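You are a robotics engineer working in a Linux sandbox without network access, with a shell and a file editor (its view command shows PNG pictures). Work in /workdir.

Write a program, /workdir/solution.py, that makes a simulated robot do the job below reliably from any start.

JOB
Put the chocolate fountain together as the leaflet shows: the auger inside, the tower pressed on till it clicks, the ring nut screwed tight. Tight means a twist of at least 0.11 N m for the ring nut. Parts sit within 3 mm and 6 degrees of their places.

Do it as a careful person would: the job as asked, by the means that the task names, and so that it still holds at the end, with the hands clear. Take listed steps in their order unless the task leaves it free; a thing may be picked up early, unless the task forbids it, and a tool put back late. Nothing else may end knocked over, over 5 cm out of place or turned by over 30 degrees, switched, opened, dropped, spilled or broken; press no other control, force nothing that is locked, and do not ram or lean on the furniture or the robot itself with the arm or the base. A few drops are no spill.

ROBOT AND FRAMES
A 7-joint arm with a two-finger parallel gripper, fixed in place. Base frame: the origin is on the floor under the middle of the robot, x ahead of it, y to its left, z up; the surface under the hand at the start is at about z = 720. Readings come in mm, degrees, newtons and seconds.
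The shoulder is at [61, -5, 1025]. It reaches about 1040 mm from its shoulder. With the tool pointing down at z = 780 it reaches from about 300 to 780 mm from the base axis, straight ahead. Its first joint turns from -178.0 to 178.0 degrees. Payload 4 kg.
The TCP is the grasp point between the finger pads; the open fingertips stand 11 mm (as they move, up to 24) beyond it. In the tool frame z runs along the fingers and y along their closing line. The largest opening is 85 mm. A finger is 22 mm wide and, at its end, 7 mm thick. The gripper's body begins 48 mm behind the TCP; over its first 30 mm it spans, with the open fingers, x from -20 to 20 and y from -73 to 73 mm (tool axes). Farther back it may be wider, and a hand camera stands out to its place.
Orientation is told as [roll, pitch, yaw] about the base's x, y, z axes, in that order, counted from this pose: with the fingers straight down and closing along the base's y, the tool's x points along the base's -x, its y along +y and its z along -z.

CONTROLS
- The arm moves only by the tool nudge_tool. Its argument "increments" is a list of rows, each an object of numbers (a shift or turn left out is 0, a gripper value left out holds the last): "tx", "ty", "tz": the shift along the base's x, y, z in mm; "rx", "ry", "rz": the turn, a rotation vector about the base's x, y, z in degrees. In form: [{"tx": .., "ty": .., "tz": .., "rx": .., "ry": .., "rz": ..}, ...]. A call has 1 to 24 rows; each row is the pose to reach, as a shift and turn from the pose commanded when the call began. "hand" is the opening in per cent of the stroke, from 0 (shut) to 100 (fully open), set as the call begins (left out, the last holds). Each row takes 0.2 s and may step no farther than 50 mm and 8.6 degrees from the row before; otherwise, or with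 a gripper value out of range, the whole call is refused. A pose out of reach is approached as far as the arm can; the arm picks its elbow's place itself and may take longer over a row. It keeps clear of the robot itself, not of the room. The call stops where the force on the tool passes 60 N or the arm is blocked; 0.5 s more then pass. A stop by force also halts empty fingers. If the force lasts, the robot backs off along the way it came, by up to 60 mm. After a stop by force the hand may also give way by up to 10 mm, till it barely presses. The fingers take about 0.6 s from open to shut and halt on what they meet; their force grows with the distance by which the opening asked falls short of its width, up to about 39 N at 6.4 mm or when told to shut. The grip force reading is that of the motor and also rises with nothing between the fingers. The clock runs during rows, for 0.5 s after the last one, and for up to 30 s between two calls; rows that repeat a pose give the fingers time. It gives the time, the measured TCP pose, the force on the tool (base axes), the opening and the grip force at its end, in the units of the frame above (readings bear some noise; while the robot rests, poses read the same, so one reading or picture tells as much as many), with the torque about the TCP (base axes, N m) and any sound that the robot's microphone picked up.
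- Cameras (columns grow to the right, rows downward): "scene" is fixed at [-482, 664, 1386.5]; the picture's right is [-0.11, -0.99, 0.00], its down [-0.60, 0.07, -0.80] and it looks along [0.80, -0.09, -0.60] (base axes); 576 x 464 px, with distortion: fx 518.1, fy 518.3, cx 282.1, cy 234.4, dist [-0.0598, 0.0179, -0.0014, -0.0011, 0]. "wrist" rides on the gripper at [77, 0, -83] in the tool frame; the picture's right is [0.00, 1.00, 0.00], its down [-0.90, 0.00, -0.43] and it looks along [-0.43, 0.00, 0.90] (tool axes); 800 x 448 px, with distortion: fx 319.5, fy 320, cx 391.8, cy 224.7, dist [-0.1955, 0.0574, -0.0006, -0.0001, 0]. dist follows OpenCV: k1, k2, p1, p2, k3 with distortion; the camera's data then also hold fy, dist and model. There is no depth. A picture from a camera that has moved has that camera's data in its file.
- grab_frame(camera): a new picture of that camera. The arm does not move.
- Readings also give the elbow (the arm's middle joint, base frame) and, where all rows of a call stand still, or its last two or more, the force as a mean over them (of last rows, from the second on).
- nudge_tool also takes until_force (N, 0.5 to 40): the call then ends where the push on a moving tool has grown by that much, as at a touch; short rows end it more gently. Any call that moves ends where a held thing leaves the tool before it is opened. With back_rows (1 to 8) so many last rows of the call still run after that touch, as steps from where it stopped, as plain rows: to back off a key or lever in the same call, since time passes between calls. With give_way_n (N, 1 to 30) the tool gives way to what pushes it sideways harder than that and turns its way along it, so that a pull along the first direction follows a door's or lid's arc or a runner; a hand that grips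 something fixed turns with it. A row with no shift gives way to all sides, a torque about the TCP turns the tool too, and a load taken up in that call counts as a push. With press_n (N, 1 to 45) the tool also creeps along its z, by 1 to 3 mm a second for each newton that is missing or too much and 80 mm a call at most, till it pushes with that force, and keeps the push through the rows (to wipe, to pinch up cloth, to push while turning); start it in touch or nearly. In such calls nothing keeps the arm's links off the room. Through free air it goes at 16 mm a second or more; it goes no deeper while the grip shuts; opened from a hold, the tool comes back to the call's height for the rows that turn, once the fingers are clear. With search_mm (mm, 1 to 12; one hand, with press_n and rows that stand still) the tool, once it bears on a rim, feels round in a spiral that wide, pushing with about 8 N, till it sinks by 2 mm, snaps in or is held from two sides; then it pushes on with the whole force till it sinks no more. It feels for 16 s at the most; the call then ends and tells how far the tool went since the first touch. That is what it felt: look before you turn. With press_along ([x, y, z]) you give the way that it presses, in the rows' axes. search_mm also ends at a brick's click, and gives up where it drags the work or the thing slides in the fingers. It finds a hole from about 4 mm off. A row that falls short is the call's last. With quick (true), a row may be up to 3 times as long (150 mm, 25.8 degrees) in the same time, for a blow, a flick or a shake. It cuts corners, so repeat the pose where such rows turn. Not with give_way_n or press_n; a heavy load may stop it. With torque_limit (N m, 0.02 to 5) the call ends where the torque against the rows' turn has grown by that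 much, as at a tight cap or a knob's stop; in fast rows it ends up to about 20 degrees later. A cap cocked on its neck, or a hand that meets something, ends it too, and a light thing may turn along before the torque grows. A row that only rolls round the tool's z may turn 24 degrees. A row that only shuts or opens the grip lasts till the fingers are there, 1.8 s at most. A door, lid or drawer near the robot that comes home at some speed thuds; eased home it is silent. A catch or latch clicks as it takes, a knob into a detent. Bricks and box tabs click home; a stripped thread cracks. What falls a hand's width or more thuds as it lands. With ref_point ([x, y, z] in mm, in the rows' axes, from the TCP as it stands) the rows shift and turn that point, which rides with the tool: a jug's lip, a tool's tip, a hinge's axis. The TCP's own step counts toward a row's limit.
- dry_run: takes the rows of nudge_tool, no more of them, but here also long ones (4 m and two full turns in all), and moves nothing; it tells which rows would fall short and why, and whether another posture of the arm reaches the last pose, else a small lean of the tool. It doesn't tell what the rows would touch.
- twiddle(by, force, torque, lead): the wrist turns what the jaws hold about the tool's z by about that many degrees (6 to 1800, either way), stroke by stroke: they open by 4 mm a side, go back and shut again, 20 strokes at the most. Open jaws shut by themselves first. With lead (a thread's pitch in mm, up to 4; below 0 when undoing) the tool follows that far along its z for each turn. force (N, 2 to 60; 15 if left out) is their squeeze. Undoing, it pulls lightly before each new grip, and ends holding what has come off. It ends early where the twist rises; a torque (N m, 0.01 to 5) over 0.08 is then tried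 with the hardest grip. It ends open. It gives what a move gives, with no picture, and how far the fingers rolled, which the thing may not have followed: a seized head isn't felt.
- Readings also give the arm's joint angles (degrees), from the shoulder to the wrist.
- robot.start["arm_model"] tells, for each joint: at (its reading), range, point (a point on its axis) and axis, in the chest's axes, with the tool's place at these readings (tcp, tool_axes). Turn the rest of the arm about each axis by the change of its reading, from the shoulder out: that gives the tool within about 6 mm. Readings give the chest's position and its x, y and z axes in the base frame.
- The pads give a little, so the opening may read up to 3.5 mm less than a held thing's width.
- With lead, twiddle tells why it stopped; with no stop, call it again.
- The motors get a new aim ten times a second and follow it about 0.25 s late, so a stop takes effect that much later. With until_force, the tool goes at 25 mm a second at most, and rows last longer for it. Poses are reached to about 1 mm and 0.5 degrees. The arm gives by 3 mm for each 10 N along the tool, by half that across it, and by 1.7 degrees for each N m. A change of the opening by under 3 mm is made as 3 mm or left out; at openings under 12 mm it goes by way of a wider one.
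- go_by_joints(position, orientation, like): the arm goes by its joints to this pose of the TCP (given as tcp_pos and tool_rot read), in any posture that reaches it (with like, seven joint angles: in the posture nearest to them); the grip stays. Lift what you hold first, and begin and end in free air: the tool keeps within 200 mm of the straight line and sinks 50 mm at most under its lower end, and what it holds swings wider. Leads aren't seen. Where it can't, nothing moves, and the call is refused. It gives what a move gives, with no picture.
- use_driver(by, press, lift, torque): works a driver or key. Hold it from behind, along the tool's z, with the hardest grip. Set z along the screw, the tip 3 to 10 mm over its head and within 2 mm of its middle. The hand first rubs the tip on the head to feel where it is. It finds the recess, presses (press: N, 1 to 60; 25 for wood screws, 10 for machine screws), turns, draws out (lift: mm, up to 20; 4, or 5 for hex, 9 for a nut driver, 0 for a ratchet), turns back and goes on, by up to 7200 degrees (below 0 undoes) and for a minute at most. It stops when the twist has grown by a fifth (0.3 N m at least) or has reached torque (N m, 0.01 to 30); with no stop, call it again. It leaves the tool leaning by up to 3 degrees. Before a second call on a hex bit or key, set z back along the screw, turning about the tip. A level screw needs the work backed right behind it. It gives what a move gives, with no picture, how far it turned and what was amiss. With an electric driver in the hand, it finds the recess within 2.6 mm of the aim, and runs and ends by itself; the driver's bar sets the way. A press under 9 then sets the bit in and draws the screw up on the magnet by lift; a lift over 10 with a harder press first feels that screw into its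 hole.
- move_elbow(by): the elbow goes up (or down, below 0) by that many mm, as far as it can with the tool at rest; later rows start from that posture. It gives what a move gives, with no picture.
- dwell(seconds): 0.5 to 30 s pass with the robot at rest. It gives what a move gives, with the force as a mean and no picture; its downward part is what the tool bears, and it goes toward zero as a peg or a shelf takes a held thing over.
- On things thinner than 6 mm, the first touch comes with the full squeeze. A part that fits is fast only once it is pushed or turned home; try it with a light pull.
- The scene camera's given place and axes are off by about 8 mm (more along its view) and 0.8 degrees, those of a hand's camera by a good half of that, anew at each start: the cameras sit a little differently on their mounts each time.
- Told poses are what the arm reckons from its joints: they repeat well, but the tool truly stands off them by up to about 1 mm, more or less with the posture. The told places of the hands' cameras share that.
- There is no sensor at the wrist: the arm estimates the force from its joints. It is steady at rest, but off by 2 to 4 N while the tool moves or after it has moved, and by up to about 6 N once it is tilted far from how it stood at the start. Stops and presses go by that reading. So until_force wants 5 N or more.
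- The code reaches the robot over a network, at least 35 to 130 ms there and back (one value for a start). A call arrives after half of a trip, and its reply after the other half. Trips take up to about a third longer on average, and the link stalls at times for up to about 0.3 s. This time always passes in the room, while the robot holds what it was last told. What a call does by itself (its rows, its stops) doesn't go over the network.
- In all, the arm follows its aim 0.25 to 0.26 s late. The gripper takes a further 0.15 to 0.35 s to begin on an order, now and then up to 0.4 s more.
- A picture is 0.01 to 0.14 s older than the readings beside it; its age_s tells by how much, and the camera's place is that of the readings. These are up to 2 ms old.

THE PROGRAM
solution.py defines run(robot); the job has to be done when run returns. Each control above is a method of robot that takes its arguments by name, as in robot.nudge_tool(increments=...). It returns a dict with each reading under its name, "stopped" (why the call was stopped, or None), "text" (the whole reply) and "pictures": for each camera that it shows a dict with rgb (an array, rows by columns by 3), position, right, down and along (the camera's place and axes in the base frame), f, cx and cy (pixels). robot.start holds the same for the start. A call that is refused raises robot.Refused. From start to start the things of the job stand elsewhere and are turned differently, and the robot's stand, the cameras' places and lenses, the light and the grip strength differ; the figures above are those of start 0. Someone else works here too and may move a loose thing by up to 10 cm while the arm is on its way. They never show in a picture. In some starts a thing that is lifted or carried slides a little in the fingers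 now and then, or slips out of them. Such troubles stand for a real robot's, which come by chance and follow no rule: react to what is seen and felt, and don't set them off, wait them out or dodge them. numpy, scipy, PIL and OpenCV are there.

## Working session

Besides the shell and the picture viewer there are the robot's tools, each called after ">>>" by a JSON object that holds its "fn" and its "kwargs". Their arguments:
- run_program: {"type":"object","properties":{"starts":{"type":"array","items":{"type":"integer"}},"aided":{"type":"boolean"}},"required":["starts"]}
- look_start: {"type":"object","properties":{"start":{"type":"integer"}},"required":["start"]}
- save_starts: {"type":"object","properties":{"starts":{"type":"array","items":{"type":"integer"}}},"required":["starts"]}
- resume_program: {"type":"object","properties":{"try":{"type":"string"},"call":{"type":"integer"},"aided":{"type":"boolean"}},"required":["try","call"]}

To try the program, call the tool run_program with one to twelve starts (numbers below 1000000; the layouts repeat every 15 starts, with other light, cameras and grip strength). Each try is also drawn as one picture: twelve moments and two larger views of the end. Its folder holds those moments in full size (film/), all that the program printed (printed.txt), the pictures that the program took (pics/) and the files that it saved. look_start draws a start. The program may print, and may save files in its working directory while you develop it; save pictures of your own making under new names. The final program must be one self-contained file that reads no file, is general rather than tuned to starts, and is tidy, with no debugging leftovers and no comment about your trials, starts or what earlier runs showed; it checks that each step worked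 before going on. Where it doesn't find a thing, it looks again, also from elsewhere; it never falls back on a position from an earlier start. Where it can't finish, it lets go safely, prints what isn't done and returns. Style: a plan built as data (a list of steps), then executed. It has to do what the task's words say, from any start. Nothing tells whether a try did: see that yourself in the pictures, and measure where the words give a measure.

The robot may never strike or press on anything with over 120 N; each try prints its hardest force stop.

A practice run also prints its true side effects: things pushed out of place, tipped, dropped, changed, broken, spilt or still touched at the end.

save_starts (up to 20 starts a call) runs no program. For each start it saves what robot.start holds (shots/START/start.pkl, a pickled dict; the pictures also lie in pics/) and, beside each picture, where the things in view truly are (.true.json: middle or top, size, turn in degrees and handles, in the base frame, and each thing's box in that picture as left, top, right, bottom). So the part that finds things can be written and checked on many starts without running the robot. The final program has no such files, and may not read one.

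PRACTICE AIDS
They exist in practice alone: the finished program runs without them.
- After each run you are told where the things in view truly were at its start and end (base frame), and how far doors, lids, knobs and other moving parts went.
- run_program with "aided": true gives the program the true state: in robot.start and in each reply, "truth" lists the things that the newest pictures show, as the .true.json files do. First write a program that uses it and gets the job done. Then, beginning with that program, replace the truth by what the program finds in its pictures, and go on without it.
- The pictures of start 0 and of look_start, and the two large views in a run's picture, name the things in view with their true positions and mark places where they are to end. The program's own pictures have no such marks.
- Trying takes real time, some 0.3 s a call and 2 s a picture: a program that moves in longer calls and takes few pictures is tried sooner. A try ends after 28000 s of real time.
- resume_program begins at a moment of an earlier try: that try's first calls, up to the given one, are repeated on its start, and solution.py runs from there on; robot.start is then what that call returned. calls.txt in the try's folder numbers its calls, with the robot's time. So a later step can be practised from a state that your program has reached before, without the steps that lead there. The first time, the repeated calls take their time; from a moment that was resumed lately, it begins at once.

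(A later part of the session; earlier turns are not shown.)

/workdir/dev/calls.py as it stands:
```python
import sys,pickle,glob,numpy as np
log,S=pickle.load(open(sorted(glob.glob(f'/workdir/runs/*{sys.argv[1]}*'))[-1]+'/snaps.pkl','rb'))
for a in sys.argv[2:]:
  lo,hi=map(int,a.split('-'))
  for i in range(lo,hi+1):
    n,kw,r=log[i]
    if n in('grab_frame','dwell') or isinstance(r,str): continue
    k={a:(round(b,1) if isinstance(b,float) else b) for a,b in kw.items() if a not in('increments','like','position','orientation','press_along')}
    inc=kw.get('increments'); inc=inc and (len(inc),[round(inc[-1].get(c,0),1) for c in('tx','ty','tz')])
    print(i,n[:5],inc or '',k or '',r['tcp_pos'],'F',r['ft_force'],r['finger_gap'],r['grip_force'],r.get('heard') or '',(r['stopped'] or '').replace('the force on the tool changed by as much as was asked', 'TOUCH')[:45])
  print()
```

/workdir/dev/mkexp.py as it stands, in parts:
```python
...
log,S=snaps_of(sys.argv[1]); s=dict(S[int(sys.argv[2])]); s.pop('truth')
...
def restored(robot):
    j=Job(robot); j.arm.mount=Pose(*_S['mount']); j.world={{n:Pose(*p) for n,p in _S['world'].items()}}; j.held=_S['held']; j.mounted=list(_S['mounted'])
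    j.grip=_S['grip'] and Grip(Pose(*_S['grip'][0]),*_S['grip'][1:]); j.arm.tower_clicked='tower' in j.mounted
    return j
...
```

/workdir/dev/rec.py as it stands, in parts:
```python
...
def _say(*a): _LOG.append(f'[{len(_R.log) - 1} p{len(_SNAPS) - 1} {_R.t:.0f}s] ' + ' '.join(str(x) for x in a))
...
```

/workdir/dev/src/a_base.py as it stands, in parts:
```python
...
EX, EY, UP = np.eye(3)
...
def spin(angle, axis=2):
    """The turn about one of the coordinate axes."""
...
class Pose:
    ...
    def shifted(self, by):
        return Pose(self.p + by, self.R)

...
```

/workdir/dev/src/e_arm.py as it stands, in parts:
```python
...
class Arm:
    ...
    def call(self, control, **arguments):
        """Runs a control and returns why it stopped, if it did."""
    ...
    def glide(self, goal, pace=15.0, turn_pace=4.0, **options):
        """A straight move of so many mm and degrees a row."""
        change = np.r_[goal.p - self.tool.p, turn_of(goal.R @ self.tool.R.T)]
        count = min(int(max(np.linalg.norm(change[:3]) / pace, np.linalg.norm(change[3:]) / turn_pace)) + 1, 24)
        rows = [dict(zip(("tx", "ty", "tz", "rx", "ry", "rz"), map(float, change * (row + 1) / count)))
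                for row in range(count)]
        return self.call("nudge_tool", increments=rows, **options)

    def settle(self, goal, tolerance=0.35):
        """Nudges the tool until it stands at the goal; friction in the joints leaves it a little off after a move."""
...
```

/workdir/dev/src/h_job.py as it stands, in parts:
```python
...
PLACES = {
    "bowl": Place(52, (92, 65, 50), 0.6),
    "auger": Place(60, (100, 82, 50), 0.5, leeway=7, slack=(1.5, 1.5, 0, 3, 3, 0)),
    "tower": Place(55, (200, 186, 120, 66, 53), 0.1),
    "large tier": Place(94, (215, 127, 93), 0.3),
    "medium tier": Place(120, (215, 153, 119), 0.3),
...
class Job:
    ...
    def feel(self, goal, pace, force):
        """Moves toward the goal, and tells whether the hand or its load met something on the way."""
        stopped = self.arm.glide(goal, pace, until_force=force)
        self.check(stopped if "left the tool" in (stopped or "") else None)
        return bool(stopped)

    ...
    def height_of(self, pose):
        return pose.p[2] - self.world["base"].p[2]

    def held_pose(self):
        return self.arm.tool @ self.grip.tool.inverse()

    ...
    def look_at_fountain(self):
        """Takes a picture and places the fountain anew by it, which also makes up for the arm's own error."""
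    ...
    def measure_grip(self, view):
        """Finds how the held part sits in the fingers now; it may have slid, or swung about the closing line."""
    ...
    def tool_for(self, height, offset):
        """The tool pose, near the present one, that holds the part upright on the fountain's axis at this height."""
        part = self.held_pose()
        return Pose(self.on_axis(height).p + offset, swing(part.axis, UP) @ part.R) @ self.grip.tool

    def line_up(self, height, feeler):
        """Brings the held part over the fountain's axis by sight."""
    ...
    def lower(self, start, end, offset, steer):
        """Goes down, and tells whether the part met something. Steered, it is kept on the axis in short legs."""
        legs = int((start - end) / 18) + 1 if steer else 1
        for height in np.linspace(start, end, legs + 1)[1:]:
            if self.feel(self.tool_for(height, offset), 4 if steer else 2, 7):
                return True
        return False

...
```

>>> {"fn": "run_program", "kwargs": {"starts": [48,49,50,54,55,56,57,58,59], "aided": true}}

```text
start 48: the program ran to its end; ended at 1275 s after 691 calls; force stops 0; side effects: none; picture: runs/044_start48/film.png
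truly, at the start (base frame, mm): crown middle [-5.0, 730.0, 731.0], turned -94.0 degrees; fountain bowl middle [142.0, 813.0, 745.0], turned -45.0 degrees; auger middle [424.0, 594.0, 787.0], turned -45.0 degrees; large tier middle [445.0, 405.0, 739.0], turned -161.0 degrees; medium tier middle [110.0, 661.0, 739.0], turned -45.0 degrees; small tier middle [269.0, 452.0, 739.0], turned 110.0 degrees; fountain tower middle [507.0, 563.0, 748.0], turned -55.0 degrees; ring nut middle [385.0, 529.0, 737.0], turned 75.0 degrees; chocolate fountain kit board middle [255.0, 636.0, 730.0], turned -45.0 degrees; fountain base middle [287.0, 668.0, 763.0], turned -45.0 degrees
truly, at the end (base frame, mm): crown middle [286.0, 669.0, 912.0], turned 81.0 degrees; fountain bowl middle [286.0, 670.0, 797.0], turned -12.0 degrees; auger middle [286.0, 670.0, 847.0], turned -36.0 degrees; large tier middle [286.0, 671.0, 834.0], turned 22.0 degrees; medium tier middle [287.0, 670.0, 860.0], turned 145.0 degrees; small tier middle [287.0, 670.0, 886.0], turned 102.0 degrees; fountain tower middle [286.0, 670.0, 854.0], turned 139.0 degrees; ring nut middle [286.0, 670.0, 921.0], turned -115.0 degrees; fountain base middle [286.0, 670.0, 763.0], turned -46.0 degrees; chocolate fountain kit board middle [255.0, 637.0, 730.0], turned -45.0 degrees
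press the tower on over the auger: the tower is no longer where it was
press the tower on over the auger: the fingers did not shut on the tower as planned
slide the large tier down the tower: there is no clear way for the hand
screw the ring nut tight: the tower has come loose
The fountain is put together.

start 49: the program ran to its end; ended at 954 s after 581 calls; force stops 0; side effects: none; picture: runs/044_start49/film.png
truly, at the start (base frame, mm): crown middle [496.0, 509.0, 729.0], turned 110.0 degrees; fountain bowl middle [675.0, 375.0, 745.0], turned -90.0 degrees; auger middle [720.0, 20.0, 787.0], turned -89.0 degrees; large tier middle [526.0, -158.0, 738.0], turned -73.0 degrees; medium tier middle [545.0, 290.0, 739.0], turned -90.0 degrees; small tier middle [497.0, 129.0, 739.0], turned -67.0 degrees; fountain tower middle [768.0, 10.0, 747.0], turned 112.0 degrees; ring nut middle [735.0, -126.0, 737.0], turned 90.0 degrees; fountain base middle [675.0, 170.0, 763.0], turned -90.0 degrees; chocolate fountain kit board middle [630.0, 170.0, 730.0], turned -90.0 degrees
truly, at the end (base frame, mm): crown middle [675.0, 171.0, 912.0], turned -53.0 degrees; fountain bowl middle [675.0, 171.0, 797.0], turned -123.0 degrees; auger middle [675.0, 171.0, 847.0], turned -70.0 degrees; large tier middle [676.0, 170.0, 834.0], turned -116.0 degrees; medium tier middle [676.0, 170.0, 860.0], turned 138.0 degrees; small tier middle [676.0, 170.0, 886.0], turned 65.0 degrees; fountain tower middle [676.0, 170.0, 854.0], turned 134.0 degrees; ring nut middle [676.0, 170.0, 921.0], turned -10.0 degrees; fountain base middle [676.0, 170.0, 763.0], turned -90.0 degrees; chocolate fountain kit board middle [630.0, 170.0, 730.0], turned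 -90.0 degrees
slide the small tier down the tower: the small tier does not go down
screw the ring nut tight: the tower has come loose
The fountain is put together.

start 50: the program ran to its end; ended at 1291 s after 711 calls; force stops 0; side effects: none; picture: runs/044_start50/film.png
truly, at the start (base frame, mm): crown middle [436.0, 473.0, 731.0], turned -171.0 degrees; fountain bowl middle [621.0, 379.0, 745.0], turned -13.0 degrees; auger middle [620.0, 20.0, 787.0], turned -90.0 degrees; large tier middle [408.0, -83.0, 739.0], turned -85.0 degrees; medium tier middle [445.0, 290.0, 739.0], turned -90.0 degrees; small tier middle [436.0, 97.0, 739.0], turned -21.0 degrees; fountain tower middle [556.0, -118.0, 748.0], turned 9.0 degrees; ring nut middle [590.0, -30.0, 737.0], turned 169.0 degrees; fountain base middle [575.0, 170.0, 763.0], turned -90.0 degrees; chocolate fountain kit board middle [530.0, 170.0, 730.0], turned -90.0 degrees; chocolate fountain leaflet middle [871.0, 163.0, 853.0], turned -95.0 degrees
truly, at the end (base frame, mm): crown middle [576.0, 170.0, 912.0], turned 107.0 degrees; fountain bowl middle [575.0, 170.0, 797.0], turned -56.0 degrees; auger middle [575.0, 170.0, 847.0], turned -70.0 degrees; large tier middle [575.0, 170.0, 834.0], turned 20.0 degrees; medium tier middle [576.0, 170.0, 860.0], turned -34.0 degrees; small tier middle [576.0, 170.0, 886.0], turned 55.0 degrees; fountain tower middle [575.0, 170.0, 854.0], turned -128.0 degrees; ring nut middle [575.0, 170.0, 921.0], turned 70.0 degrees; fountain base middle [575.0, 170.0, 763.0], turned -90.0 degrees; chocolate fountain kit board middle [530.0, 170.0, 730.0], turned -90.0 degrees
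put the crown on: the crown is no longer where it was
screw the ring nut tight: the tower has come loose
screw the ring nut tight: the tower has come loose
check the fountain with the hand clear: the medium tier is not in its place
check the fountain with the hand clear: the medium tier is not in its place
Not done: check the fountain with the hand clear.

start 54: the program ran to its end; ended at 799 s after 452 calls; force stops 0; side effects: fountain small on the floor; picture: runs/044_start54/film.png
truly, at the start (base frame, mm): crown middle [86.0, 605.0, 731.0], turned 155.0 degrees; fountain bowl middle [248.0, 636.0, 745.0], turned -45.0 degrees; auger middle [530.0, 417.0, 787.0], turned -45.0 degrees; large tier middle [475.0, 204.0, 739.0], turned 12.0 degrees; medium tier middle [216.0, 484.0, 739.0], turned -45.0 degrees; small tier middle [371.0, 322.0, 739.0], turned -45.0 degrees; fountain tower middle [630.0, 376.0, 748.0], turned -54.0 degrees; ring nut middle [239.0, 375.0, 737.0], turned -68.0 degrees
truly, at the end (base frame, mm): crown middle [86.0, 605.0, 731.0], turned 155.0 degrees; fountain bowl middle [393.0, 492.0, 797.0], turned -80.0 degrees; auger middle [393.0, 492.0, 847.0], turned -30.0 degrees; large tier middle [392.0, 491.0, 834.0], turned 67.0 degrees; medium tier middle [392.0, 492.0, 860.0], turned 160.0 degrees; fountain tower middle [393.0, 492.0, 854.0], turned -91.0 degrees; ring nut middle [239.0, 375.0, 737.0], turned -68.0 degrees; fountain base middle [393.0, 492.0, 763.0], turned -45.0 degrees; chocolate fountain kit board middle [361.0, 460.0, 730.0], turned -45.0 degrees
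slide the small tier down the tower: the small tier has left the fingers
slide the small tier down the tower: the small tier is not to be seen
slide the small tier down the tower: the small tier is not to be seen
slide the small tier down the tower: the small tier is not to be seen
slide the small tier down the tower: the small tier is not to be seen
slide the small tier down the tower: the small tier is not to be seen
slide the small tier down the tower: the small tier is not to be seen
Not done: slide the small tier down the tower; put the crown on; make sure that the tower is still clicked; set the ring nut on its thread; screw the ring nut tight; check the fountain with the hand clear.

start 55: the program ran to its end; ended at 560 s after 379 calls; force stops 0; side effects: none; picture: runs/044_start55/film.png
truly, at the start (base frame, mm): crown middle [453.0, 503.0, 731.0], turned -62.0 degrees; fountain bowl middle [625.0, 425.0, 745.0], turned -90.0 degrees; auger middle [670.0, 70.0, 787.0], turned -90.0 degrees; large tier middle [479.0, -91.0, 738.0], turned -137.0 degrees; medium tier middle [495.0, 340.0, 739.0], turned -90.0 degrees; small tier middle [444.0, 150.0, 739.0], turned 121.0 degrees; fountain tower middle [676.0, 16.0, 748.0], turned 8.0 degrees; ring nut middle [744.0, 197.0, 734.0], turned -96.0 degrees
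truly, at the end (base frame, mm): crown middle [625.0, 220.0, 912.0], turned -91.0 degrees; fountain bowl middle [625.0, 220.0, 797.0], turned -123.0 degrees; auger middle [625.0, 220.0, 847.0], turned -80.0 degrees; large tier middle [625.0, 221.0, 834.0], turned -87.0 degrees; medium tier middle [625.0, 221.0, 860.0], turned -140.0 degrees; small tier middle [625.0, 220.0, 886.0], turned -113.0 degrees; fountain tower middle [625.0, 220.0, 854.0], turned -121.0 degrees; ring nut middle [744.0, 197.0, 734.0], turned -96.0 degrees; fountain base middle [625.0, 220.0, 763.0], turned -90.0 degrees; chocolate fountain kit board middle [580.0, 220.0, 730.0], turned -90.0 degrees
set the ring nut on its thread: the ring nut has to be taken another way
set the ring nut on its thread: the hand can't get at the ring nut
set the ring nut on its thread: the hand can't get at the ring nut
set the ring nut on its thread: the hand can't get at the ring nut
set the ring nut on its thread: the hand can't get at the ring nut
set the ring nut on its thread: the hand can't get at the ring nut
set the ring nut on its thread: the hand can't get at the ring nut
Not done: set the ring nut on its thread; screw the ring nut tight; check the fountain with the hand clear.

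start 56: the program ran to its end; ended at 1111 s after 640 calls; force stops 0; side effects: none; picture: runs/044_start56/film.png
truly, at the start (base frame, mm): crown middle [11.0, 728.0, 725.0], turned 15.0 degrees; fountain bowl middle [212.0, 672.0, 745.0], turned -45.0 degrees; auger middle [495.0, 452.0, 787.0], turned -45.0 degrees; large tier middle [444.0, 249.0, 739.0], turned 63.0 degrees; medium tier middle [180.0, 520.0, 739.0], turned -45.0 degrees; small tier middle [336.0, 357.0, 739.0], turned -45.0 degrees; fountain tower middle [546.0, 481.0, 748.0], turned 75.0 degrees; ring nut middle [492.0, 555.0, 735.0], turned 172.0 degrees; chocolate fountain kit board middle [325.0, 495.0, 730.0], turned -45.0 degrees; fountain base middle [357.0, 527.0, 763.0], turned -45.0 degrees
truly, at the end (base frame, mm): crown middle [357.0, 527.0, 912.0], turned -65.0 degrees; fountain bowl middle [357.0, 527.0, 797.0], turned -70.0 degrees; auger middle [357.0, 527.0, 847.0], turned -30.0 degrees; large tier middle [357.0, 528.0, 834.0], turned -167.0 degrees; medium tier middle [357.0, 527.0, 860.0], turned -165.0 degrees; small tier middle [357.0, 527.0, 886.0], turned 45.0 degrees; fountain tower middle [357.0, 527.0, 854.0], turned -174.0 degrees; ring nut middle [357.0, 527.0, 921.0], turned 98.0 degrees; fountain base middle [357.0, 527.0, 763.0], turned -45.0 degrees; chocolate fountain kit board middle [325.0, 495.0, 730.0], turned -45.0 degrees
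slide the medium tier down the tower: the medium tier had turned in the fingers
screw the ring nut tight: the tower has come loose
screw the ring nut tight: the tower has come loose
The fountain is put together.

start 57: the program ran to its end; ended at 1018 s after 608 calls; force stops 0; side effects: none; picture: runs/044_start57/film.png
truly, at the start (base frame, mm): crown middle [467.0, 548.0, 731.0], turned -25.0 degrees; fountain bowl middle [675.0, 485.0, 745.0], turned -4.0 degrees; auger middle [670.0, 120.0, 787.0], turned -90.0 degrees; large tier middle [561.0, -46.0, 739.0], turned -151.0 degrees; medium tier middle [495.0, 390.0, 739.0], turned -90.0 degrees; small tier middle [471.0, 195.0, 739.0], turned -67.0 degrees; fountain tower middle [733.0, -28.0, 747.0], turned 49.0 degrees; ring nut middle [742.0, 250.0, 735.0], turned 119.0 degrees; fountain base middle [625.0, 270.0, 763.0], turned -90.0 degrees; chocolate fountain kit board middle [580.0, 270.0, 730.0], turned -90.0 degrees
truly, at the end (base frame, mm): crown middle [626.0, 270.0, 912.0], turned -45.0 degrees; fountain bowl middle [625.0, 271.0, 797.0], turned -57.0 degrees; auger middle [625.0, 270.0, 847.0], turned -71.0 degrees; large tier middle [625.0, 270.0, 834.0], turned -106.0 degrees; medium tier middle [625.0, 270.0, 860.0], turned -100.0 degrees; small tier middle [626.0, 270.0, 886.0], turned 163.0 degrees; fountain tower middle [625.0, 270.0, 854.0], turned -138.0 degrees; ring nut middle [625.0, 270.0, 927.0], turned 98.0 degrees; fountain base middle [625.0, 270.0, 763.0], turned -90.0 degrees; chocolate fountain kit board middle [580.0, 270.0, 730.0], turned -90.0 degrees
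make room round the base: the ring nut is no longer where it was
slide the large tier down the tower: the large tier has left the fingers
slide the large tier down the tower: the large tier has left the fingers
put the crown on: the crown does not go down
set the ring nut on its thread: the ring nut does not sit right
set the ring nut on its thread: the fingers did not shut on the ring nut as planned
set the ring nut on its thread: the ring nut is not to be seen
set the ring nut on its thread: the ring nut is not to be seen
set the ring nut on its thread: there is no room for the ring nut
set the ring nut on its thread: there is no room for the ring nut
set the ring nut on its thread: there is no room for the ring nut
Not done: set the ring nut on its thread; screw the ring nut tight; check the fountain with the hand clear.

start 58: the program ran to its end; ended at 1379 s after 888 calls; force stops 0; side effects: none; picture: runs/044_start58/film.png
truly, at the start (base frame, mm): crown middle [99.0, 591.0, 731.0], turned 114.0 degrees; fountain bowl middle [283.0, 672.0, 745.0], turned -45.0 degrees; auger middle [566.0, 452.0, 787.0], turned -45.0 degrees; large tier middle [494.0, 255.0, 739.0], turned -134.0 degrees; medium tier middle [251.0, 520.0, 739.0], turned -45.0 degrees; small tier middle [337.0, 376.0, 739.0], turned -38.0 degrees; fountain tower middle [606.0, 334.0, 748.0], turned 98.0 degrees; ring nut middle [673.0, 391.0, 737.0], turned 168.0 degrees; fountain base middle [428.0, 527.0, 763.0], turned -45.0 degrees; chocolate fountain kit board middle [396.0, 495.0, 730.0], turned -45.0 degrees
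truly, at the end (base frame, mm): crown middle [429.0, 527.0, 912.0], turned -17.0 degrees; fountain bowl middle [428.0, 527.0, 797.0], turned -56.0 degrees; auger middle [428.0, 527.0, 847.0], turned -19.0 degrees; large tier middle [428.0, 527.0, 834.0], turned -35.0 degrees; medium tier middle [429.0, 527.0, 860.0], turned -175.0 degrees; small tier middle [429.0, 527.0, 886.0], turned -177.0 degrees; fountain tower middle [428.0, 527.0, 854.0], turned 146.0 degrees; ring nut middle [428.0, 527.0, 921.0], turned 52.0 degrees; fountain base middle [428.0, 527.0, 763.0], turned -45.0 degrees; chocolate fountain kit board middle [396.0, 495.0, 730.0], turned -45.0 degrees
put the bowl on the base: the bowl is no longer where it was
stand the auger on the shaft: the auger has left the fingers
slide the small tier down the tower: the small tier does not go down
slide the small tier down the tower: the small tier does not go down
slide the small tier down the tower: the small tier had turned in the fingers
slide the small tier down the tower: the small tier has left the fingers
slide the small tier down the tower: the small tier does not go down
screw the ring nut tight: the tower has come loose
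The fountain is put together.

start 59: the program ran to its end; ended at 997 s after 612 calls; force stops 0; side effects: none; picture: runs/044_start59/film.png
truly, at the start (base frame, mm): crown middle [392.0, 543.0, 730.0], turned 112.0 degrees; fountain bowl middle [610.0, 418.0, 745.0], turned 8.0 degrees; auger middle [620.0, 70.0, 787.0], turned -90.0 degrees; large tier middle [435.0, -93.0, 738.0], turned 119.0 degrees; medium tier middle [445.0, 340.0, 739.0], turned -90.0 degrees; small tier middle [378.0, 217.0, 739.0], turned -14.0 degrees; fountain tower middle [753.0, -33.0, 742.0], turned 103.0 degrees; ring nut middle [696.0, 102.0, 734.0], turned -111.0 degrees; fountain base middle [575.0, 220.0, 763.0], turned -90.0 degrees; chocolate fountain kit board middle [530.0, 220.0, 730.0], turned -90.0 degrees
truly, at the end (base frame, mm): crown middle [576.0, 220.0, 912.0], turned -55.0 degrees; fountain bowl middle [576.0, 220.0, 797.0], turned -41.0 degrees; auger middle [575.0, 220.0, 847.0], turned -81.0 degrees; large tier middle [576.0, 221.0, 834.0], turned 81.0 degrees; medium tier middle [575.0, 221.0, 860.0], turned 24.0 degrees; small tier middle [575.0, 220.0, 886.0], turned 99.0 degrees; fountain tower middle [575.0, 220.0, 854.0], turned -154.0 degrees; ring nut middle [575.0, 220.0, 921.0], turned 137.0 degrees; fountain base middle [575.0, 220.0, 763.0], turned -90.0 degrees; chocolate fountain kit board middle [530.0, 220.0, 730.0], turned -90.0 degrees
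slide the large tier down the tower: the fountain is not where it was
slide the small tier down the tower: the small tier does not go down
screw the ring nut tight: the tower has come loose
The fountain is put together.
```

```bash
cd /workdir; grep -h "close look" runs/044*/log.txt | awk '{print $6}' | sort -n | head -8 | tr '\n' ' '; grep -E "SEARCHED|REFUSED|left the tool" runs/044*/log.txt | grep -v "nudge_tool heard" | cut -c1-170 | head -30
```

```text
0.53 0.54 0.58 0.62 0.62 0.64 0.65 0.66 runs/044_start48/log.txt:[147 p30 262s] SEARCHED {'tower': ([341.0, 423.0, 749.0], 94)}
runs/044_start48/log.txt:[169 p35 304s] SEARCHED {'tower': ([340.0, 422.0, 749.0], 94)}
runs/044_start48/log.txt:[253 p45 446s] REFUSED go_by_joints it found no way there; nothing moved
runs/044_start50/log.txt:[53 p15 149s] SEARCHED {'tower': False}
runs/044_start50/log.txt:[82 p24 238s] SEARCHED {'tower': False}
runs/044_start50/log.txt:[120 p33 310s] SEARCHED {'tower': ([555.0, -118.0, 749.0], 94)}
runs/044_start50/log.txt:[360 p70 712s] SEARCHED {'crown': ([464.0, 396.0, 732.0], 2)}
runs/044_start54/log.txt:[275 p42 426s] go_by_joints heard thud | the held thing left the tool [385.6, 360.6, 986.8] [-0.8, 1.7, -0.6] 0.0 
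runs/044_start54/log.txt:[305 p51 485s] SEARCHED {'small tier': False}
runs/044_start54/log.txt:[334 p60 546s] SEARCHED {'small tier': False}
runs/044_start54/log.txt:[363 p69 608s] SEARCHED {'small tier': False}
runs/044_start54/log.txt:[392 p78 668s] SEARCHED {'small tier': False}
runs/044_start54/log.txt:[421 p87 728s] SEARCHED {'small tier': False}
runs/044_start54/log.txt:[450 p96 788s] SEARCHED {'small tier': False}
runs/044_start57/log.txt:[47 p12 134s] SEARCHED {'ring nut': ([794.0, 309.0, 732.0], 2)}
runs/044_start57/log.txt:[93 p21 194s] SEARCHED {'tower': ([728.0, -24.0, 748.0], 88)}
runs/044_start57/log.txt:[206 p37 375s] go_by_joints heard None | the held thing left the tool [575.2, -38.1, 930.4] [-0.7, 0.7, 6.8] 6.0 
runs/044_start57/log.txt:[219 p41 394s] SEARCHED {'large tier': ([563.0, -42.0, 740.0], 0)}
runs/044_start57/log.txt:[235 p43 423s] go_by_joints heard thud | the held thing left the tool [576.7, -32.2, 947.2] [0.4, 2.0, 3.9] 23.2 
runs/044_start57/log.txt:[248 p47 442s] SEARCHED {'large tier': ([572.0, -40.0, 740.0], 0)}
runs/044_start57/log.txt:[555 p98 900s] SEARCHED {'ring nut': False}
runs/044_start57/log.txt:[585 p107 969s] SEARCHED {'ring nut': False}
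runs/044_start57/log.txt:[598 p111 993s] SEARCHED {'ring nut': ([735.0, 541.0, 745.0], 73)}
runs/044_start58/log.txt:[47 p13 109s] SEARCHED {'bowl': ([257.0, 681.0, 746.0], 0)}
runs/044_start58/log.txt:[93 p21 177s] go_by_joints heard thud | the held thing left the tool [526.8, 482.8, 961.5] [-4.4, 1.7, -1.0] 0.0 
runs/044_start58/log.txt:[106 p25 192s] SEARCHED {'auger': ([548.0, 468.0, 787.0], 0)}
runs/044_start58/log.txt:[479 p80 733s] go_by_joints heard thud | the held thing left the tool [512.1, 295.2, 898.2] [-0.6, -1.6, -0.6] 4.4 
runs/044_start58/log.txt:[493 p84 756s] SEARCHED {'small tier': ([509.0, 291.0, 740.0], 0)}
```

```bash
cd /workdir; f() { awk -v a=$2 -v b=$3 '{n=substr($1,2)+0; if(n>=a && n<=b) print}' runs/044_start$1/log.txt | sed 's/nudge_tool heard None | stopped in //; s/ERR/E/g' | cut -c1-${4:-150}; echo; }; f 57 195 236; f 57 500 530 190; f 58 85 93; f 54 268 275; python3 dev/calls.py 044_start57 202-206 231-235 | cut -c1-120
```

```text
[195 p36 360s]   close look 0.80 [0.3 1.  0. ] 0.1deg E [-0.4  1.2  1.3] tilt 0/0
[205 p37 373s]   grip [ 0.   1.2 -0.1] 0.1deg sup 0.78 at [ -65.  -314.3   34.4] tilt 0.2 E [-0.6  1.8  0.7] tilt 0/0
[205 p37 373s]   gap 50.8
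[206 p37 375s] go_by_joints heard None | the held thing left the tool [575.2, -38.1, 930.4] [-0.7, 0.7, 6.8] 6.0 
[206 p37 375s] >>> slide the large tier down the tower: the large tier has left the fingers
[219 p41 394s] SEARCHED {'large tier': ([563.0, -42.0, 740.0], 0)}
[219 p41 394s] TAKE large tier cost 33 lean 50 open 66.6 [  18.   68.    0.   66.   37.   84. -145.]
[224 p42 407s]   close look 0.80 [0.4 0.8 0. ] 0.2deg E [-0.   0.6  1.1] tilt 0/0
[234 p43 420s]   grip [-0.4  0.8  0. ] 0.2deg sup 0.78 at [ -61.5 -311.7   34.2] tilt 0.1 E [-1.   1.5  0.7] tilt 0/0
[234 p43 420s]   gap 49.5
[235 p43 423s] go_by_joints heard thud | the held thing left the tool [576.7, -32.2, 947.2] [0.4, 2.0, 3.9] 23.2 
[235 p43 423s] >>> slide the large tier down the tower: the large tier has left the fingers

[500 p86 798s]   grip [-0.5  0.  -0.1] 0.4deg sup 0.57 at [ -0.3  -0.4 204.7] tilt 0.4 E [-2.1 -0.4  0.2] tilt 0/2
[506 p86 806s]   lower [  0.3   0.5 204.3] -> [ -0.3  -0.2 191.3] F [-0.6  0.6  2.4]
[510 p87 811s]   SEAT ring nut ('[ 0.1 -0.7 20.3] 13.3deg', '0.69') E [ 1.3  0.9 20.5] tilt 13/0 E [-0.6 -0.2  0.4] tilt 0/0
[510 p87 811s] >>> set the ring nut on its thread: the ring nut does not sit right
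[515 p88 820s] TAKE ring nut cost 24 lean 7 open 56 [25. 42.  0. 59. -1. 72. 15.]
[519 p89 828s]   close look 0.53 [ 7.3  3.8 -1.8] 7.4deg E [ 7.9  5.9 18.5] tilt 17/0
[524 p89 837s] >>> set the ring nut on its thread: the fingers did not shut on the ring nut as planned

[85 p20 164s]   close look 0.74 [0.2 0.  0. ] 0.0deg E [ 0.4 -0.3  0.1] tilt 0/0
[91 p21 173s]   grip [-0.3  0.3 -0. ] 0.4deg sup 0.72 at [138.1 -74.9  34.4] tilt 0.4 E [ 1.  -1.4 -0.4] tilt 0/0
[91 p21 173s]   gap 20.8
[93 p21 177s] go_by_joints heard thud | the held thing left the tool [526.8, 482.8, 961.5] [-4.4, 1.7, -1.0] 0.0 
[93 p21 177s] >>> stand the auger on the shaft: the auger has left the fingers

[273 p42 421s]   grip [ 0.6  0.9 -0.7] 0.1deg sup 0.74 at [ -21.8 -168.8   35.6] tilt 0.6 E [0.4 1.3 1.6] tilt 1/0
[273 p42 421s]   gap 41.4
[275 p42 426s] go_by_joints heard thud | the held thing left the tool [385.6, 360.6, 986.8] [-0.8, 1.7, -0.6] 0.0 
[275 p42 426s] >>> slide the small tier down the tower: the small tier has left the fingers

202 nudge (4, [0, 0, 0]) {'hand': 0.0} [565.3, -36.2, 766.3] F [-0.3, -1.2, 0.5] 50.8 43.5  
203 nudge (6, [0.0, 0.0, 35.0])  [565.1, -36.1, 801.0] F [-0.6, 0.4, 0.2] 50.8 43.2  
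206 go_by   [575.2, -38.1, 930.4] F [-0.7, 0.7, 6.8] 6.0 2.9  the held thing left the tool; the commanded p

231 nudge (4, [0, 0, 0]) {'hand': 0.0} [567.5, -32.0, 766.1] F [0.0, -0.1, 0.6] 49.5 43.4  
232 nudge (6, [0.0, 0.0, 35.0])  [567.1, -32.5, 801.4] F [-0.3, 1.2, 0.3] 49.5 43.3  
235 go_by   [576.7, -32.2, 947.2] F [0.4, 2.0, 3.9] 23.2 3.2 thud the held thing left the tool; the commanded p
```

```bash
cd /workdir; g() { awk "/TAKE $2/{f=1} f{print} /SEAT $2/{exit}" runs/044_start$1/log.txt | grep -E "lower|>>>|grip|pop|snap" | sed 's/nudge_tool heard//; s/ERR/E/g; s/^\[\([0-9]*\) \(p[0-9]*\) [0-9]*s\] */\1 \2 /; s/  */ /g' | cut -c1-110 | head -$3; echo; }; g 49 "small tier" 44; g 59 "small tier" 14
```

```text
239 p42 grip [ 0.2 0.7 -0.8] 0.3deg sup 0.60 at [-177.5 -41.1 35.4] tilt 0.3 E [0.8 0.8 0.7] tilt 0/0
245 p43 grip [-0.2 -1.7 -0.1] 0.2deg sup 0.69 at [ 0. 1.8 214.8] tilt 0.5 E [-0.9 0.6 1.4] tilt 0/0
253 p43 lower [ 0.3 0.4 214.8] -> [ 0.5 -0.5 175.1] F [ 0.1 -0.3 0.8]
255 p44 grip [0. 0.2 0.5] 0.2deg sup 0.64 at [ 0.6 -0.5 174.6] tilt 0.2 E [-0.2 0.3 0.4] tilt 0/0
261 p44 lower [ -0.4 1.1 174.3] -> [ 0.3 0.1 166.6] F [0.8 0.3 1. ]
264 p45 grip [-1.3 -0.4 -0.8] 3.5deg sup 0.68 at [ -1.1 0.1 177.1] tilt 3.6 E [0.1 0.2 0.7] tilt 4/4
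267 p46 grip [-0.1 0.5 -0.1] 0.1deg sup 0.66 at [ 1.3 -0.3 174.9] tilt 0.2 E [-0.7 0.4 0.7] tilt 0/0
273 p46 lower [ 0.5 0.5 174.9] -> [ 0.9 0.3 167.6] F [0.2 0.9 0.7]
276 p47 grip [-0.2 0. -0. ] 0.9deg sup 0.67 at [ 1.1 0.2 175.4] tilt 1.1 E [-0.6 -0.1 0.6] tilt 1/1
279 p47 lower [ 0. -0.3 175. ] -> [ 1. -0. 167.] F [1. 0.5 0.7]
282 p48 grip [-0.3 -0.3 -0.5] 0.8deg sup 0.66 at [ -0.2 1.2 176.7] tilt 1.0 E [0.2 0.1 0.5] tilt 1/1
288 p48 lower [ 0.1 0.5 175. ] -> [ 0.6 0.6 167.9] F [0.9 0. 1.4]
291 p49 grip [0.1 0.4 0.2] 0.2deg sup 0.65 at [ -1.6 -0.4 175.4] tilt 0.3 E [-0.5 0.2 1.2] tilt 0/0
297 p49 lower [ 0.9 -0.8 174.9] -> [ 0.7 0.5 167.1] F [-0.5 1.1 0. ]
300 p50 grip [-0.6 -0.7 -0.7] 1.2deg sup 0.66 at [ -0.8 -1.4 176.6] tilt 1.1 E [-0.6 0.3 0.8] tilt 1/1
302 p50 pop | [673.6, 172.1, 943.5] [-0.1, 1.0, -0.6] 42.4 
305 p50 snap | [672.9, 171.0, 943.1] [-2.0, -0.8, -1.0] 42.4 
307 p51 grip [-0.1 0. 0.2] 0.6deg sup 0.64 at [ 1.5 1.2 175.7] tilt 0.5 E [-0.3 0.2 1.1] tilt 1/1
309 p51 pop | [673.0, 172.3, 942.5] [0.0, 0.2, -0.4] 42.4 
311 p51 snap | [671.9, 171.6, 942.2] [0.5, 1.0, -1.5] 42.4 
313 p51 lower [ -0.6 -0.1 175.5] -> [ -0. -0.7 167.6] F [0.8 1.6 1.1]
316 p52 grip [-0.2 -0. -0.4] 0.4deg sup 0.65 at [ 1.3 1.2 175.8] tilt 0.5 E [-0.7 -0. 1.1] tilt 1/1
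319 p52 lower [ -0. 0.1 174.6] -> [ 0.3 -0.3 167.9] F [0.9 0.2 1. ]
322 p53 grip [0.1 0.3 0.1] 0.3deg sup 0.67 at [ -1.6 1.1 175.5] tilt 0.4 E [-0.7 -0. 1. ] tilt 0/0
328 p53 lower [ -0.1 -0.4 174.3] -> [ -0.4 -0. 167.7] F [0.9 0. 1.4]
331 p54 grip [ 0.2 0.2 -0.1] 0.4deg sup 0.62 at [ -2.2 -1.4 175.2] tilt 0.4 E [-0.1 0. 1. ] tilt 0/0
335 p55 grip [ 0. -0.5 0.1] 0.1deg sup 0.66 at [ 1.4 -2. 174.9] tilt 0.4 E [-0.4 1. 0.5] tilt 0/1
337 p55 lower [ 0.2 0.2 174.9] -> [ 0.2 0. 167.8] F [-0.9 1. 0. ]
338 p55 pop | [673.6, 167.9, 943.4] [-0.9, 0.6, -1.7] 42.4 
338 p55 >>> slide the small tier down the tower: the small tier does not go down
342 p56 grip [-0.4 -0.1 -0.3] 0.5deg sup 0.67 at [ 0.1 0.2 215.1] tilt 0.5 E [-1. -0.1 0.7] tilt 0/1
348 p56 lower [ -0. 0.2 215. ] -> [ 0.1 0. 174.8] F [ 0.2 -0.1 -0.7]
350 p57 grip [0.1 0.3 0.5] 0.2deg sup 0.65 at [ 0. -0. 174.9] tilt 0.4 E [-0.6 0.8 0.3] tilt 0/0
351 p57 lower [ 0. -0. 174.9] -> [ -0.1 -0. 145.6] F [-0.2 1. 1.8]

303 p47 grip [ 0.2 0.4 -0.7] 0.2deg sup 0.71 at [-195. -2.2 34.9] tilt 8.6 E [-0.2 1.6 1.2] tilt 9/9
308 p48 grip [-1.7 -1.2 -0.2] 0.4deg sup 0.72 at [ -1.9 1.3 214.6] tilt 0.4 E [-1.2 0.8 0.7] tilt 0/0
316 p48 lower [ 1. 0. 214.7] -> [ 0.1 -0.1 174.6] F [-0.9 -0.4 0. ]
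318 p49 grip [-0.3 -0.3 0.2] 0.0deg sup 0.68 at [ -0.3 -0.1 174.2] tilt 0.1 E [-1.6 0.7 0.7] tilt 0/0
324 p49 lower [ -0.2 0.5 174.9] -> [ 0.8 -0.4 166.9] F [ 0.2 -0.4 -0.1]
327 p50 grip [-1.5 0. -0.7] 4.0deg sup 0.72 at [ -1. -0.8 176.4] tilt 4.0 E [-1.3 0.1 1. ] tilt 4/4
334 p51 grip [-0.1 0.3 0.3] 0.2deg sup 0.69 at [ 1.9 0.1 175.2] tilt 0.2 E [-1.3 -0.4 0.7] tilt 0/0
340 p51 lower [ 0.1 1.2 174.7] -> [ 0.2 0.7 167.6] F [ 1.4 0.1 -0.3]
343 p52 grip [-0.2 -0.4 -0. ] 0.6deg sup 0.68 at [ 1.2 0.6 175.6] tilt 0.4 E [-1.2 0.2 0.2] tilt 0/0
345 p52 lower [ 0.1 -0.2 175.4] -> [ 0.2 -0.1 167.2] F [ 1.9 -0.1 0. ]
348 p53 grip [ 0.1 0.3 -0.5] 0.1deg sup 0.69 at [ -0.5 0.8 176.6] tilt 0.3 E [-1.5 0.4 0.9] tilt 0/1
350 p53 lower [ 0.1 -0.1 175.3] -> [ 0.3 0.1 168.2] F [-0.5 0.6 -0.7]
353 p54 grip [ 0.1 -0.1 -0.1] 0.0deg sup 0.67 at [ -1. 0.1 175.6] tilt 0.2 E [-1. 0.7 0.9] tilt 0/0
359 p54 lower [ 0.6 -0.3 174.2] -> [ 0.2 -0.1 168.6] F [-1. 0. -1.1]
```

```bash
cd /workdir; cat dev/mkexp.py; cat > /tmp/e.py <<'EOF'
def run(robot):
    j=restored(robot); a=j.arm; np.set_printoptions(precision=1); seat=PLACES[j.held].seat
    rng=np.random.default_rng(0)
    for k in range(10):
        off=rng.uniform(0.8,1.8)*spin(137*k)[:,0]
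        j.line_up(175,off)
        if j.lower(175,160,off,False):
            h0=j.height_of(j.held_pose()); t0=_R.t
            s=a.call('nudge_tool',increments=[{}]*2,press_n=8,press_along=[0,0,-1],search_mm=3)
            _say('S search',off,'from %.1f to %.1f'%(h0,j.height_of(j.held_pose())),(j.held_pose().p-j.world['base'].p),'t %.1f'%(_R.t-t0),a.force,a.tower_clicked,s,'|',_R.log[-1][2]['text'][:0])
        else: _say('S free',off)
        j.measure_grip(j.look_at_fountain())
        a.glide(a.tool.shifted((176-j.height_of(j.held_pose()))*UP),pace=4)
EOF
python3 dev/mkexp.py 044_start49 44 /tmp/e.py
```

```text
# usage: mkexp.py RUN PICINDEX EXPFILE  -> solution.py that restores the job's state as at that picture; prints the call to resume from
import sys,pickle,glob,base64
exec(open('/workdir/dev/load.py').read())
log,S=snaps_of(sys.argv[1]); s=dict(S[int(sys.argv[2])]); s.pop('truth')
src=''.join(open(f).read() for f in sorted(glob.glob('/workdir/dev/src/*.py')))
L=lambda x: [L(y) for y in x] if isinstance(x,(tuple,list)) else x.tolist() if hasattr(x,'tolist') else {k:L(v) for k,v in x.items()} if isinstance(x,dict) else x
src+=f'''
_S={L(s)!r}
def restored(robot):
    j=Job(robot); j.arm.mount=Pose(*_S['mount']); j.world={{n:Pose(*p) for n,p in _S['world'].items()}}; j.held=_S['held']; j.mounted=list(_S['mounted'])
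    j.grip=_S['grip'] and Grip(Pose(*_S['grip'][0]),*_S['grip'][1:]); j.arm.tower_clicked='tower' in j.mounted
    return j
'''+open(sys.argv[3]).read()+open('/workdir/dev/rec.py').read()
open('/workdir/solution.py','w').write(src); compile(src,'x','exec'); print('resume',run_dir(sys.argv[1]),'call',s['i']-1)
resume /workdir/runs/044_start49 call 254
```

>>> {"fn": "resume_program", "kwargs": {"try": "044_start49", "call": 254, "aided": true}}

```text
start 49: the program ran to its end; ended at 690 s after 131 calls; force stops 0; side effects: fountain small is still touched; picture: runs/045_start49/film.png
truly, at the start (base frame, mm): crown middle [496.0, 509.0, 729.0], turned 110.0 degrees; fountain bowl middle [675.0, 375.0, 745.0], turned -90.0 degrees; auger middle [720.0, 20.0, 787.0], turned -89.0 degrees; large tier middle [526.0, -158.0, 738.0], turned -73.0 degrees; medium tier middle [545.0, 290.0, 739.0], turned -90.0 degrees; small tier middle [497.0, 129.0, 739.0], turned -67.0 degrees; fountain tower middle [768.0, 10.0, 747.0], turned 112.0 degrees; ring nut middle [735.0, -126.0, 737.0], turned 90.0 degrees; fountain base middle [675.0, 170.0, 763.0], turned -90.0 degrees; chocolate fountain kit board middle [630.0, 170.0, 730.0], turned -90.0 degrees
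truly, at the end (base frame, mm): crown middle [496.0, 510.0, 729.0], turned 110.0 degrees; fountain bowl middle [675.0, 171.0, 797.0], turned -123.0 degrees; auger middle [675.0, 171.0, 847.0], turned -69.0 degrees; large tier middle [676.0, 171.0, 835.0], turned -12.0 degrees; medium tier middle [677.0, 171.0, 861.0], turned -119.0 degrees; small tier middle [677.0, 172.0, 909.0], turned 147.0 degrees; fountain tower middle [676.0, 170.0, 855.0], turned -123.0 degrees; ring nut middle [735.0, -126.0, 737.0], turned 90.0 degrees; fountain base middle [675.0, 170.0, 763.0], turned -90.0 degrees; chocolate fountain kit board middle [630.0, 170.0, 730.0], turned -90.0 degrees; chocolate fountain leaflet middle [940.0, 170.0, 853.0], turned -90.0 degrees
```

```bash
cd /workdir; grep -E " S |grip|pop|snap|>>>" runs/045*/log.txt | sed 's/nudge_tool heard//; s/ERR/E/g; s/^\[\([0-9]*\) \(p[0-9]*\) [0-9]*s\] */\1 /; s/  */ /g' | awk '!/ grip /|| prev~/ S /{print} {prev=$0}' | cut -c1-290
```

```text
6 S search [1.4 0. 0. ] from 167.6 to 159.2 [ 1.1 -0.4 159.2] t 5.8 [0.5 0.7 0.1] True stopped in row 2: it sank and bears again, or is held from two sides; the commanded pose is now the measured one | 
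8 grip [-2.1 -0.1 -1. ] 4.3deg sup 0.60 at [ -1.5 -0.4 159.3] tilt 4.2 E [-0.2 0.4 0.1] tilt 4/4
16 pop | stopped in row 2: it sank and bears again, or is held from two sides [672.4, 167.7, 914.8] [0.5, 0.6, 1.2] 42.0 
16 S search [-0.8 0.7 0. ] from 167.7 to 146.9 [ 0.2 -1.4 146.9] t 6.6 [0.5 0.6 1.2] False stopped in row 2: it sank and bears again, or is held from two sides; the commanded pose is now the measured one | 
18 grip [-0.7 0.4 -0. ] 1.4deg sup 0.48 at [ -0.5 -0.9 147.2] tilt 0.7 E [-0.1 0. 0.7] tilt 1/1
27 S free [ 0.1 -0.8 0. ]
29 grip [-0.3 0. 0.1] 0.4deg sup 0.52 at [ -0. -0.7 160.1] tilt 0.3 E [-0.7 0.4 0.4] tilt 0/0
39 S search [0.5 0.6 0. ] from 168.9 to 168.4 [ 1.7 2.3 168.4] t 17.2 [ 0.5 -1.8 6.7] False None | 
41 grip [-0.6 -0.3 -0.5] 1.2deg sup 0.58 at [ -0. 1.3 169.2] tilt 0.8 E [-0.7 1. 0.5] tilt 1/1
55 S search [-1.6 -0.2 0. ] from 168.8 to 167.4 [ 1.5 0.3 167.4] t 17.1 [-1.5 -0.7 9.2] False None | 
57 grip [1.4 0.2 0.3] 2.9deg sup 0.59 at [ 2.3 0.1 167.8] tilt 4.0 E [-0. 0.6 1.3] tilt 4/4
69 S search [ 1.4 -1. 0. ] from 169.0 to 147.3 [ 4.2 0.5 147.3] t 15.9 [ 0.7 -1.2 0.8] False stopped in row 2: it sank and bears again, or is held from two sides; the commanded pose is now the measured one | 
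71 grip [-1.4 -0.6 -0.7] 4.2deg sup 0.45 at [ 1.8 0.8 147.8] tilt 2.7 E [-0.6 0.9 0.3] tilt 3/3
83 S search [-0.3 1.4 0. ] from 168.9 to 168.8 [ -0.3 0.4 168.8] t 17.2 [1.7 0.7 8.7] False None | 
85 grip [-0.5 -0.1 -0.3] 1.5deg sup 0.59 at [ -1.2 0.5 169.4] tilt 0.8 E [-0.5 1. 0.5] tilt 1/1
97 S free [-0.8 -1.3 0. ]
99 grip [-0.4 0.1 -0.3] 0.4deg sup 0.53 at [ -0.4 -1. 159.9] tilt 0.4 E [-1.1 0.5 0.5] tilt 0/0
109 S search [1.3 0.4 0. ] from 168.6 to 168.4 [ 0.2 -0.9 168.4] t 17.2 [1.1 0.3 7.3] False None | 
111 grip [-0.6 -0.2 -0.5] 1.6deg sup 0.59 at [ -0.1 -0.9 169. ] tilt 0.8 E [-0.2 -0. 0.4] tilt 1/1
128 S search [-1.5 0.8 0. ] from 169.0 to 168.9 [ 2. 1.2 168.9] t 17.1 [-0.8 0.9 8.3] False None | 
130 grip [-0.1 -0.1 0. ] 0.6deg sup 0.61 at [ 1. 1.3 169.3] tilt 0.5 E [-0.7 0.5 0.6] tilt 0/0
```

```bash
cd /workdir; cat > /tmp/e.py <<'EOF'
def run(robot):
    j=restored(robot); a=j.arm; np.set_printoptions(precision=1); seat=PLACES[j.held].seat
    rel=lambda: j.held_pose().p-j.world['base'].p
    for k in range(30):
        mode=k%3; off=np.zeros(3)
        j.line_up((175,171,171)[mode],off); p0=rel()
        if mode<2: t=j.lower(175,162,off,False)
        else:
            j.arm.settle(j.tool_for(169.5,off),0.25); p0=rel(); t=j.feel(a.tool.shifted(-7*UP),2,7)
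        _say('S',mode,'CAUGHT' if t else 'free',p0,rel(),a.tower_clicked)
        a.glide(a.tool.shifted((176-j.height_of(j.held_pose()))*UP),pace=4)
EOF
python3 dev/mkexp.py 044_start49 44 /tmp/e.py
```

```text
resume /workdir/runs/044_start49 call 254
```

>>> {"fn": "resume_program", "kwargs": {"try": "044_start49", "call": 254, "aided": true}}

```text
start 49: the program ran to its end; ended at 812 s after 389 calls; force stops 0; side effects: fountain small is still touched; picture: runs/046_start49/film.png
truly, at the start (base frame, mm): crown middle [496.0, 509.0, 729.0], turned 110.0 degrees; fountain bowl middle [675.0, 375.0, 745.0], turned -90.0 degrees; auger middle [720.0, 20.0, 787.0], turned -89.0 degrees; large tier middle [526.0, -158.0, 738.0], turned -73.0 degrees; medium tier middle [545.0, 290.0, 739.0], turned -90.0 degrees; small tier middle [497.0, 129.0, 739.0], turned -67.0 degrees; fountain tower middle [768.0, 10.0, 747.0], turned 112.0 degrees; ring nut middle [735.0, -126.0, 737.0], turned 90.0 degrees; fountain base middle [675.0, 170.0, 763.0], turned -90.0 degrees; chocolate fountain kit board middle [630.0, 170.0, 730.0], turned -90.0 degrees
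truly, at the end (base frame, mm): crown middle [496.0, 509.0, 729.0], turned 110.0 degrees; fountain bowl middle [675.0, 170.0, 797.0], turned -123.0 degrees; auger middle [675.0, 170.0, 847.0], turned -70.0 degrees; large tier middle [675.0, 171.0, 834.0], turned -23.0 degrees; medium tier middle [676.0, 170.0, 860.0], turned -130.0 degrees; small tier middle [675.0, 170.0, 916.0], turned 146.0 degrees; fountain tower middle [675.0, 170.0, 854.0], turned -134.0 degrees; ring nut middle [735.0, -126.0, 737.0], turned 90.0 degrees; fountain base middle [675.0, 170.0, 763.0], turned -90.0 degrees; chocolate fountain kit board middle [630.0, 170.0, 730.0], turned -90.0 degrees; chocolate fountain leaflet middle [940.0, 170.0, 853.0], turned -90.0 degrees
```

```bash
cd /workdir; grep -E " S |pop|snap|>>>" runs/046*/log.txt | sed 's/nudge_tool heard//; s/ERR/E/g; s/^\[\([0-9]*\) \(p[0-9]*\) [0-9]*s\] */\1 /; s/  */ /g' | cut -c1-100
```

```text
8 S 0 free [ -0.1 -0.5 175.9] [ -0.3 0.1 161.1] True
24 S 1 free [ -0.5 0. 170.9] [ -0.1 0.2 162.3] True
41 S 2 free [ 0.4 -0.8 168.8] [ 0.3 -0.3 162.4] True
46 S 0 free [ -0.3 0.3 174.9] [ 0.2 0.1 162.6] True
62 S 1 free [ 0.2 -0.8 171.5] [ 0.3 -0.1 161. ] True
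83 S 2 free [ 0.5 0.2 169.8] [ 1.6 0. 166.5] True
94 S 0 CAUGHT [ -0.1 0.2 175.1] [ 0.1 0.1 167.3] True
103 S 1 CAUGHT [ -0.2 0. 170.8] [ 0.3 -0.1 167.7] True
116 S 2 CAUGHT [ 0.3 0.1 169.3] [ 0.2 -0.1 167.3] True
125 S 0 free [ 0.5 0.1 174.6] [ -0.3 -0.2 162.7] True
135 S 1 free [ -0.2 -0.1 170.3] [ 0.4 -0.4 162.4] True
148 S 2 CAUGHT [ 0.2 -1.1 170.1] [ 0.3 -0.5 166.9] True
157 S 0 free [ -0.2 0.7 175.7] [ -0.2 -0.5 161.7] True
173 S 1 free [ 0.1 0.1 171.4] [ 0. 0. 161.8] True
189 S 2 CAUGHT [ 0.3 0.1 170.1] [ 0.8 0. 167.9] True
198 S 0 CAUGHT [ 0.5 -0.6 175.4] [ 0.5 0.6 167.9] True
214 S 1 CAUGHT [ -0.9 0.1 170.9] [ 0.2 -0.1 167.7] True
228 S 2 CAUGHT [ 0.2 0.2 169.6] [ 0.2 0.6 167.5] True
235 S 0 CAUGHT [ -0.1 -0.2 174.7] [ -0.2 0.1 167.8] True
251 S 1 CAUGHT [ 0. -0.8 170.6] [ -0.3 0.4 167.6] True
272 S 2 free [ -0.3 -0.4 169.3] [ 0.1 -0.5 162.5] True
281 S 0 free [ -0.6 0.3 174. ] [ -0.2 -0.1 162.1] True
292 S 1 free [ 0.2 0.1 170.5] [ -0.1 -0.9 162.6] True
309 S 2 CAUGHT [ -0.2 0.7 169.4] [ -0.2 0.4 167.3] True
317 S 0 free [ 0.1 -0.3 174.4] [ -0.6 -0.1 162.2] True
330 S 1 free [ 0.2 -0.3 171.2] [ 0.3 -0.5 162.3] True
351 S 2 free [ -0.3 -0.2 169.9] [ -0.1 -0.6 163.1] True
358 S 0 free [ -0.3 0.4 174.7] [ -0.5 -0.4 161.2] True
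370 S 1 free [ 0.1 0.7 171.8] [ -0.3 0.1 161.6] True
388 S 2 free [ -0.3 -0.6 170.1] [ -0.1 -0.5 163. ] True
```

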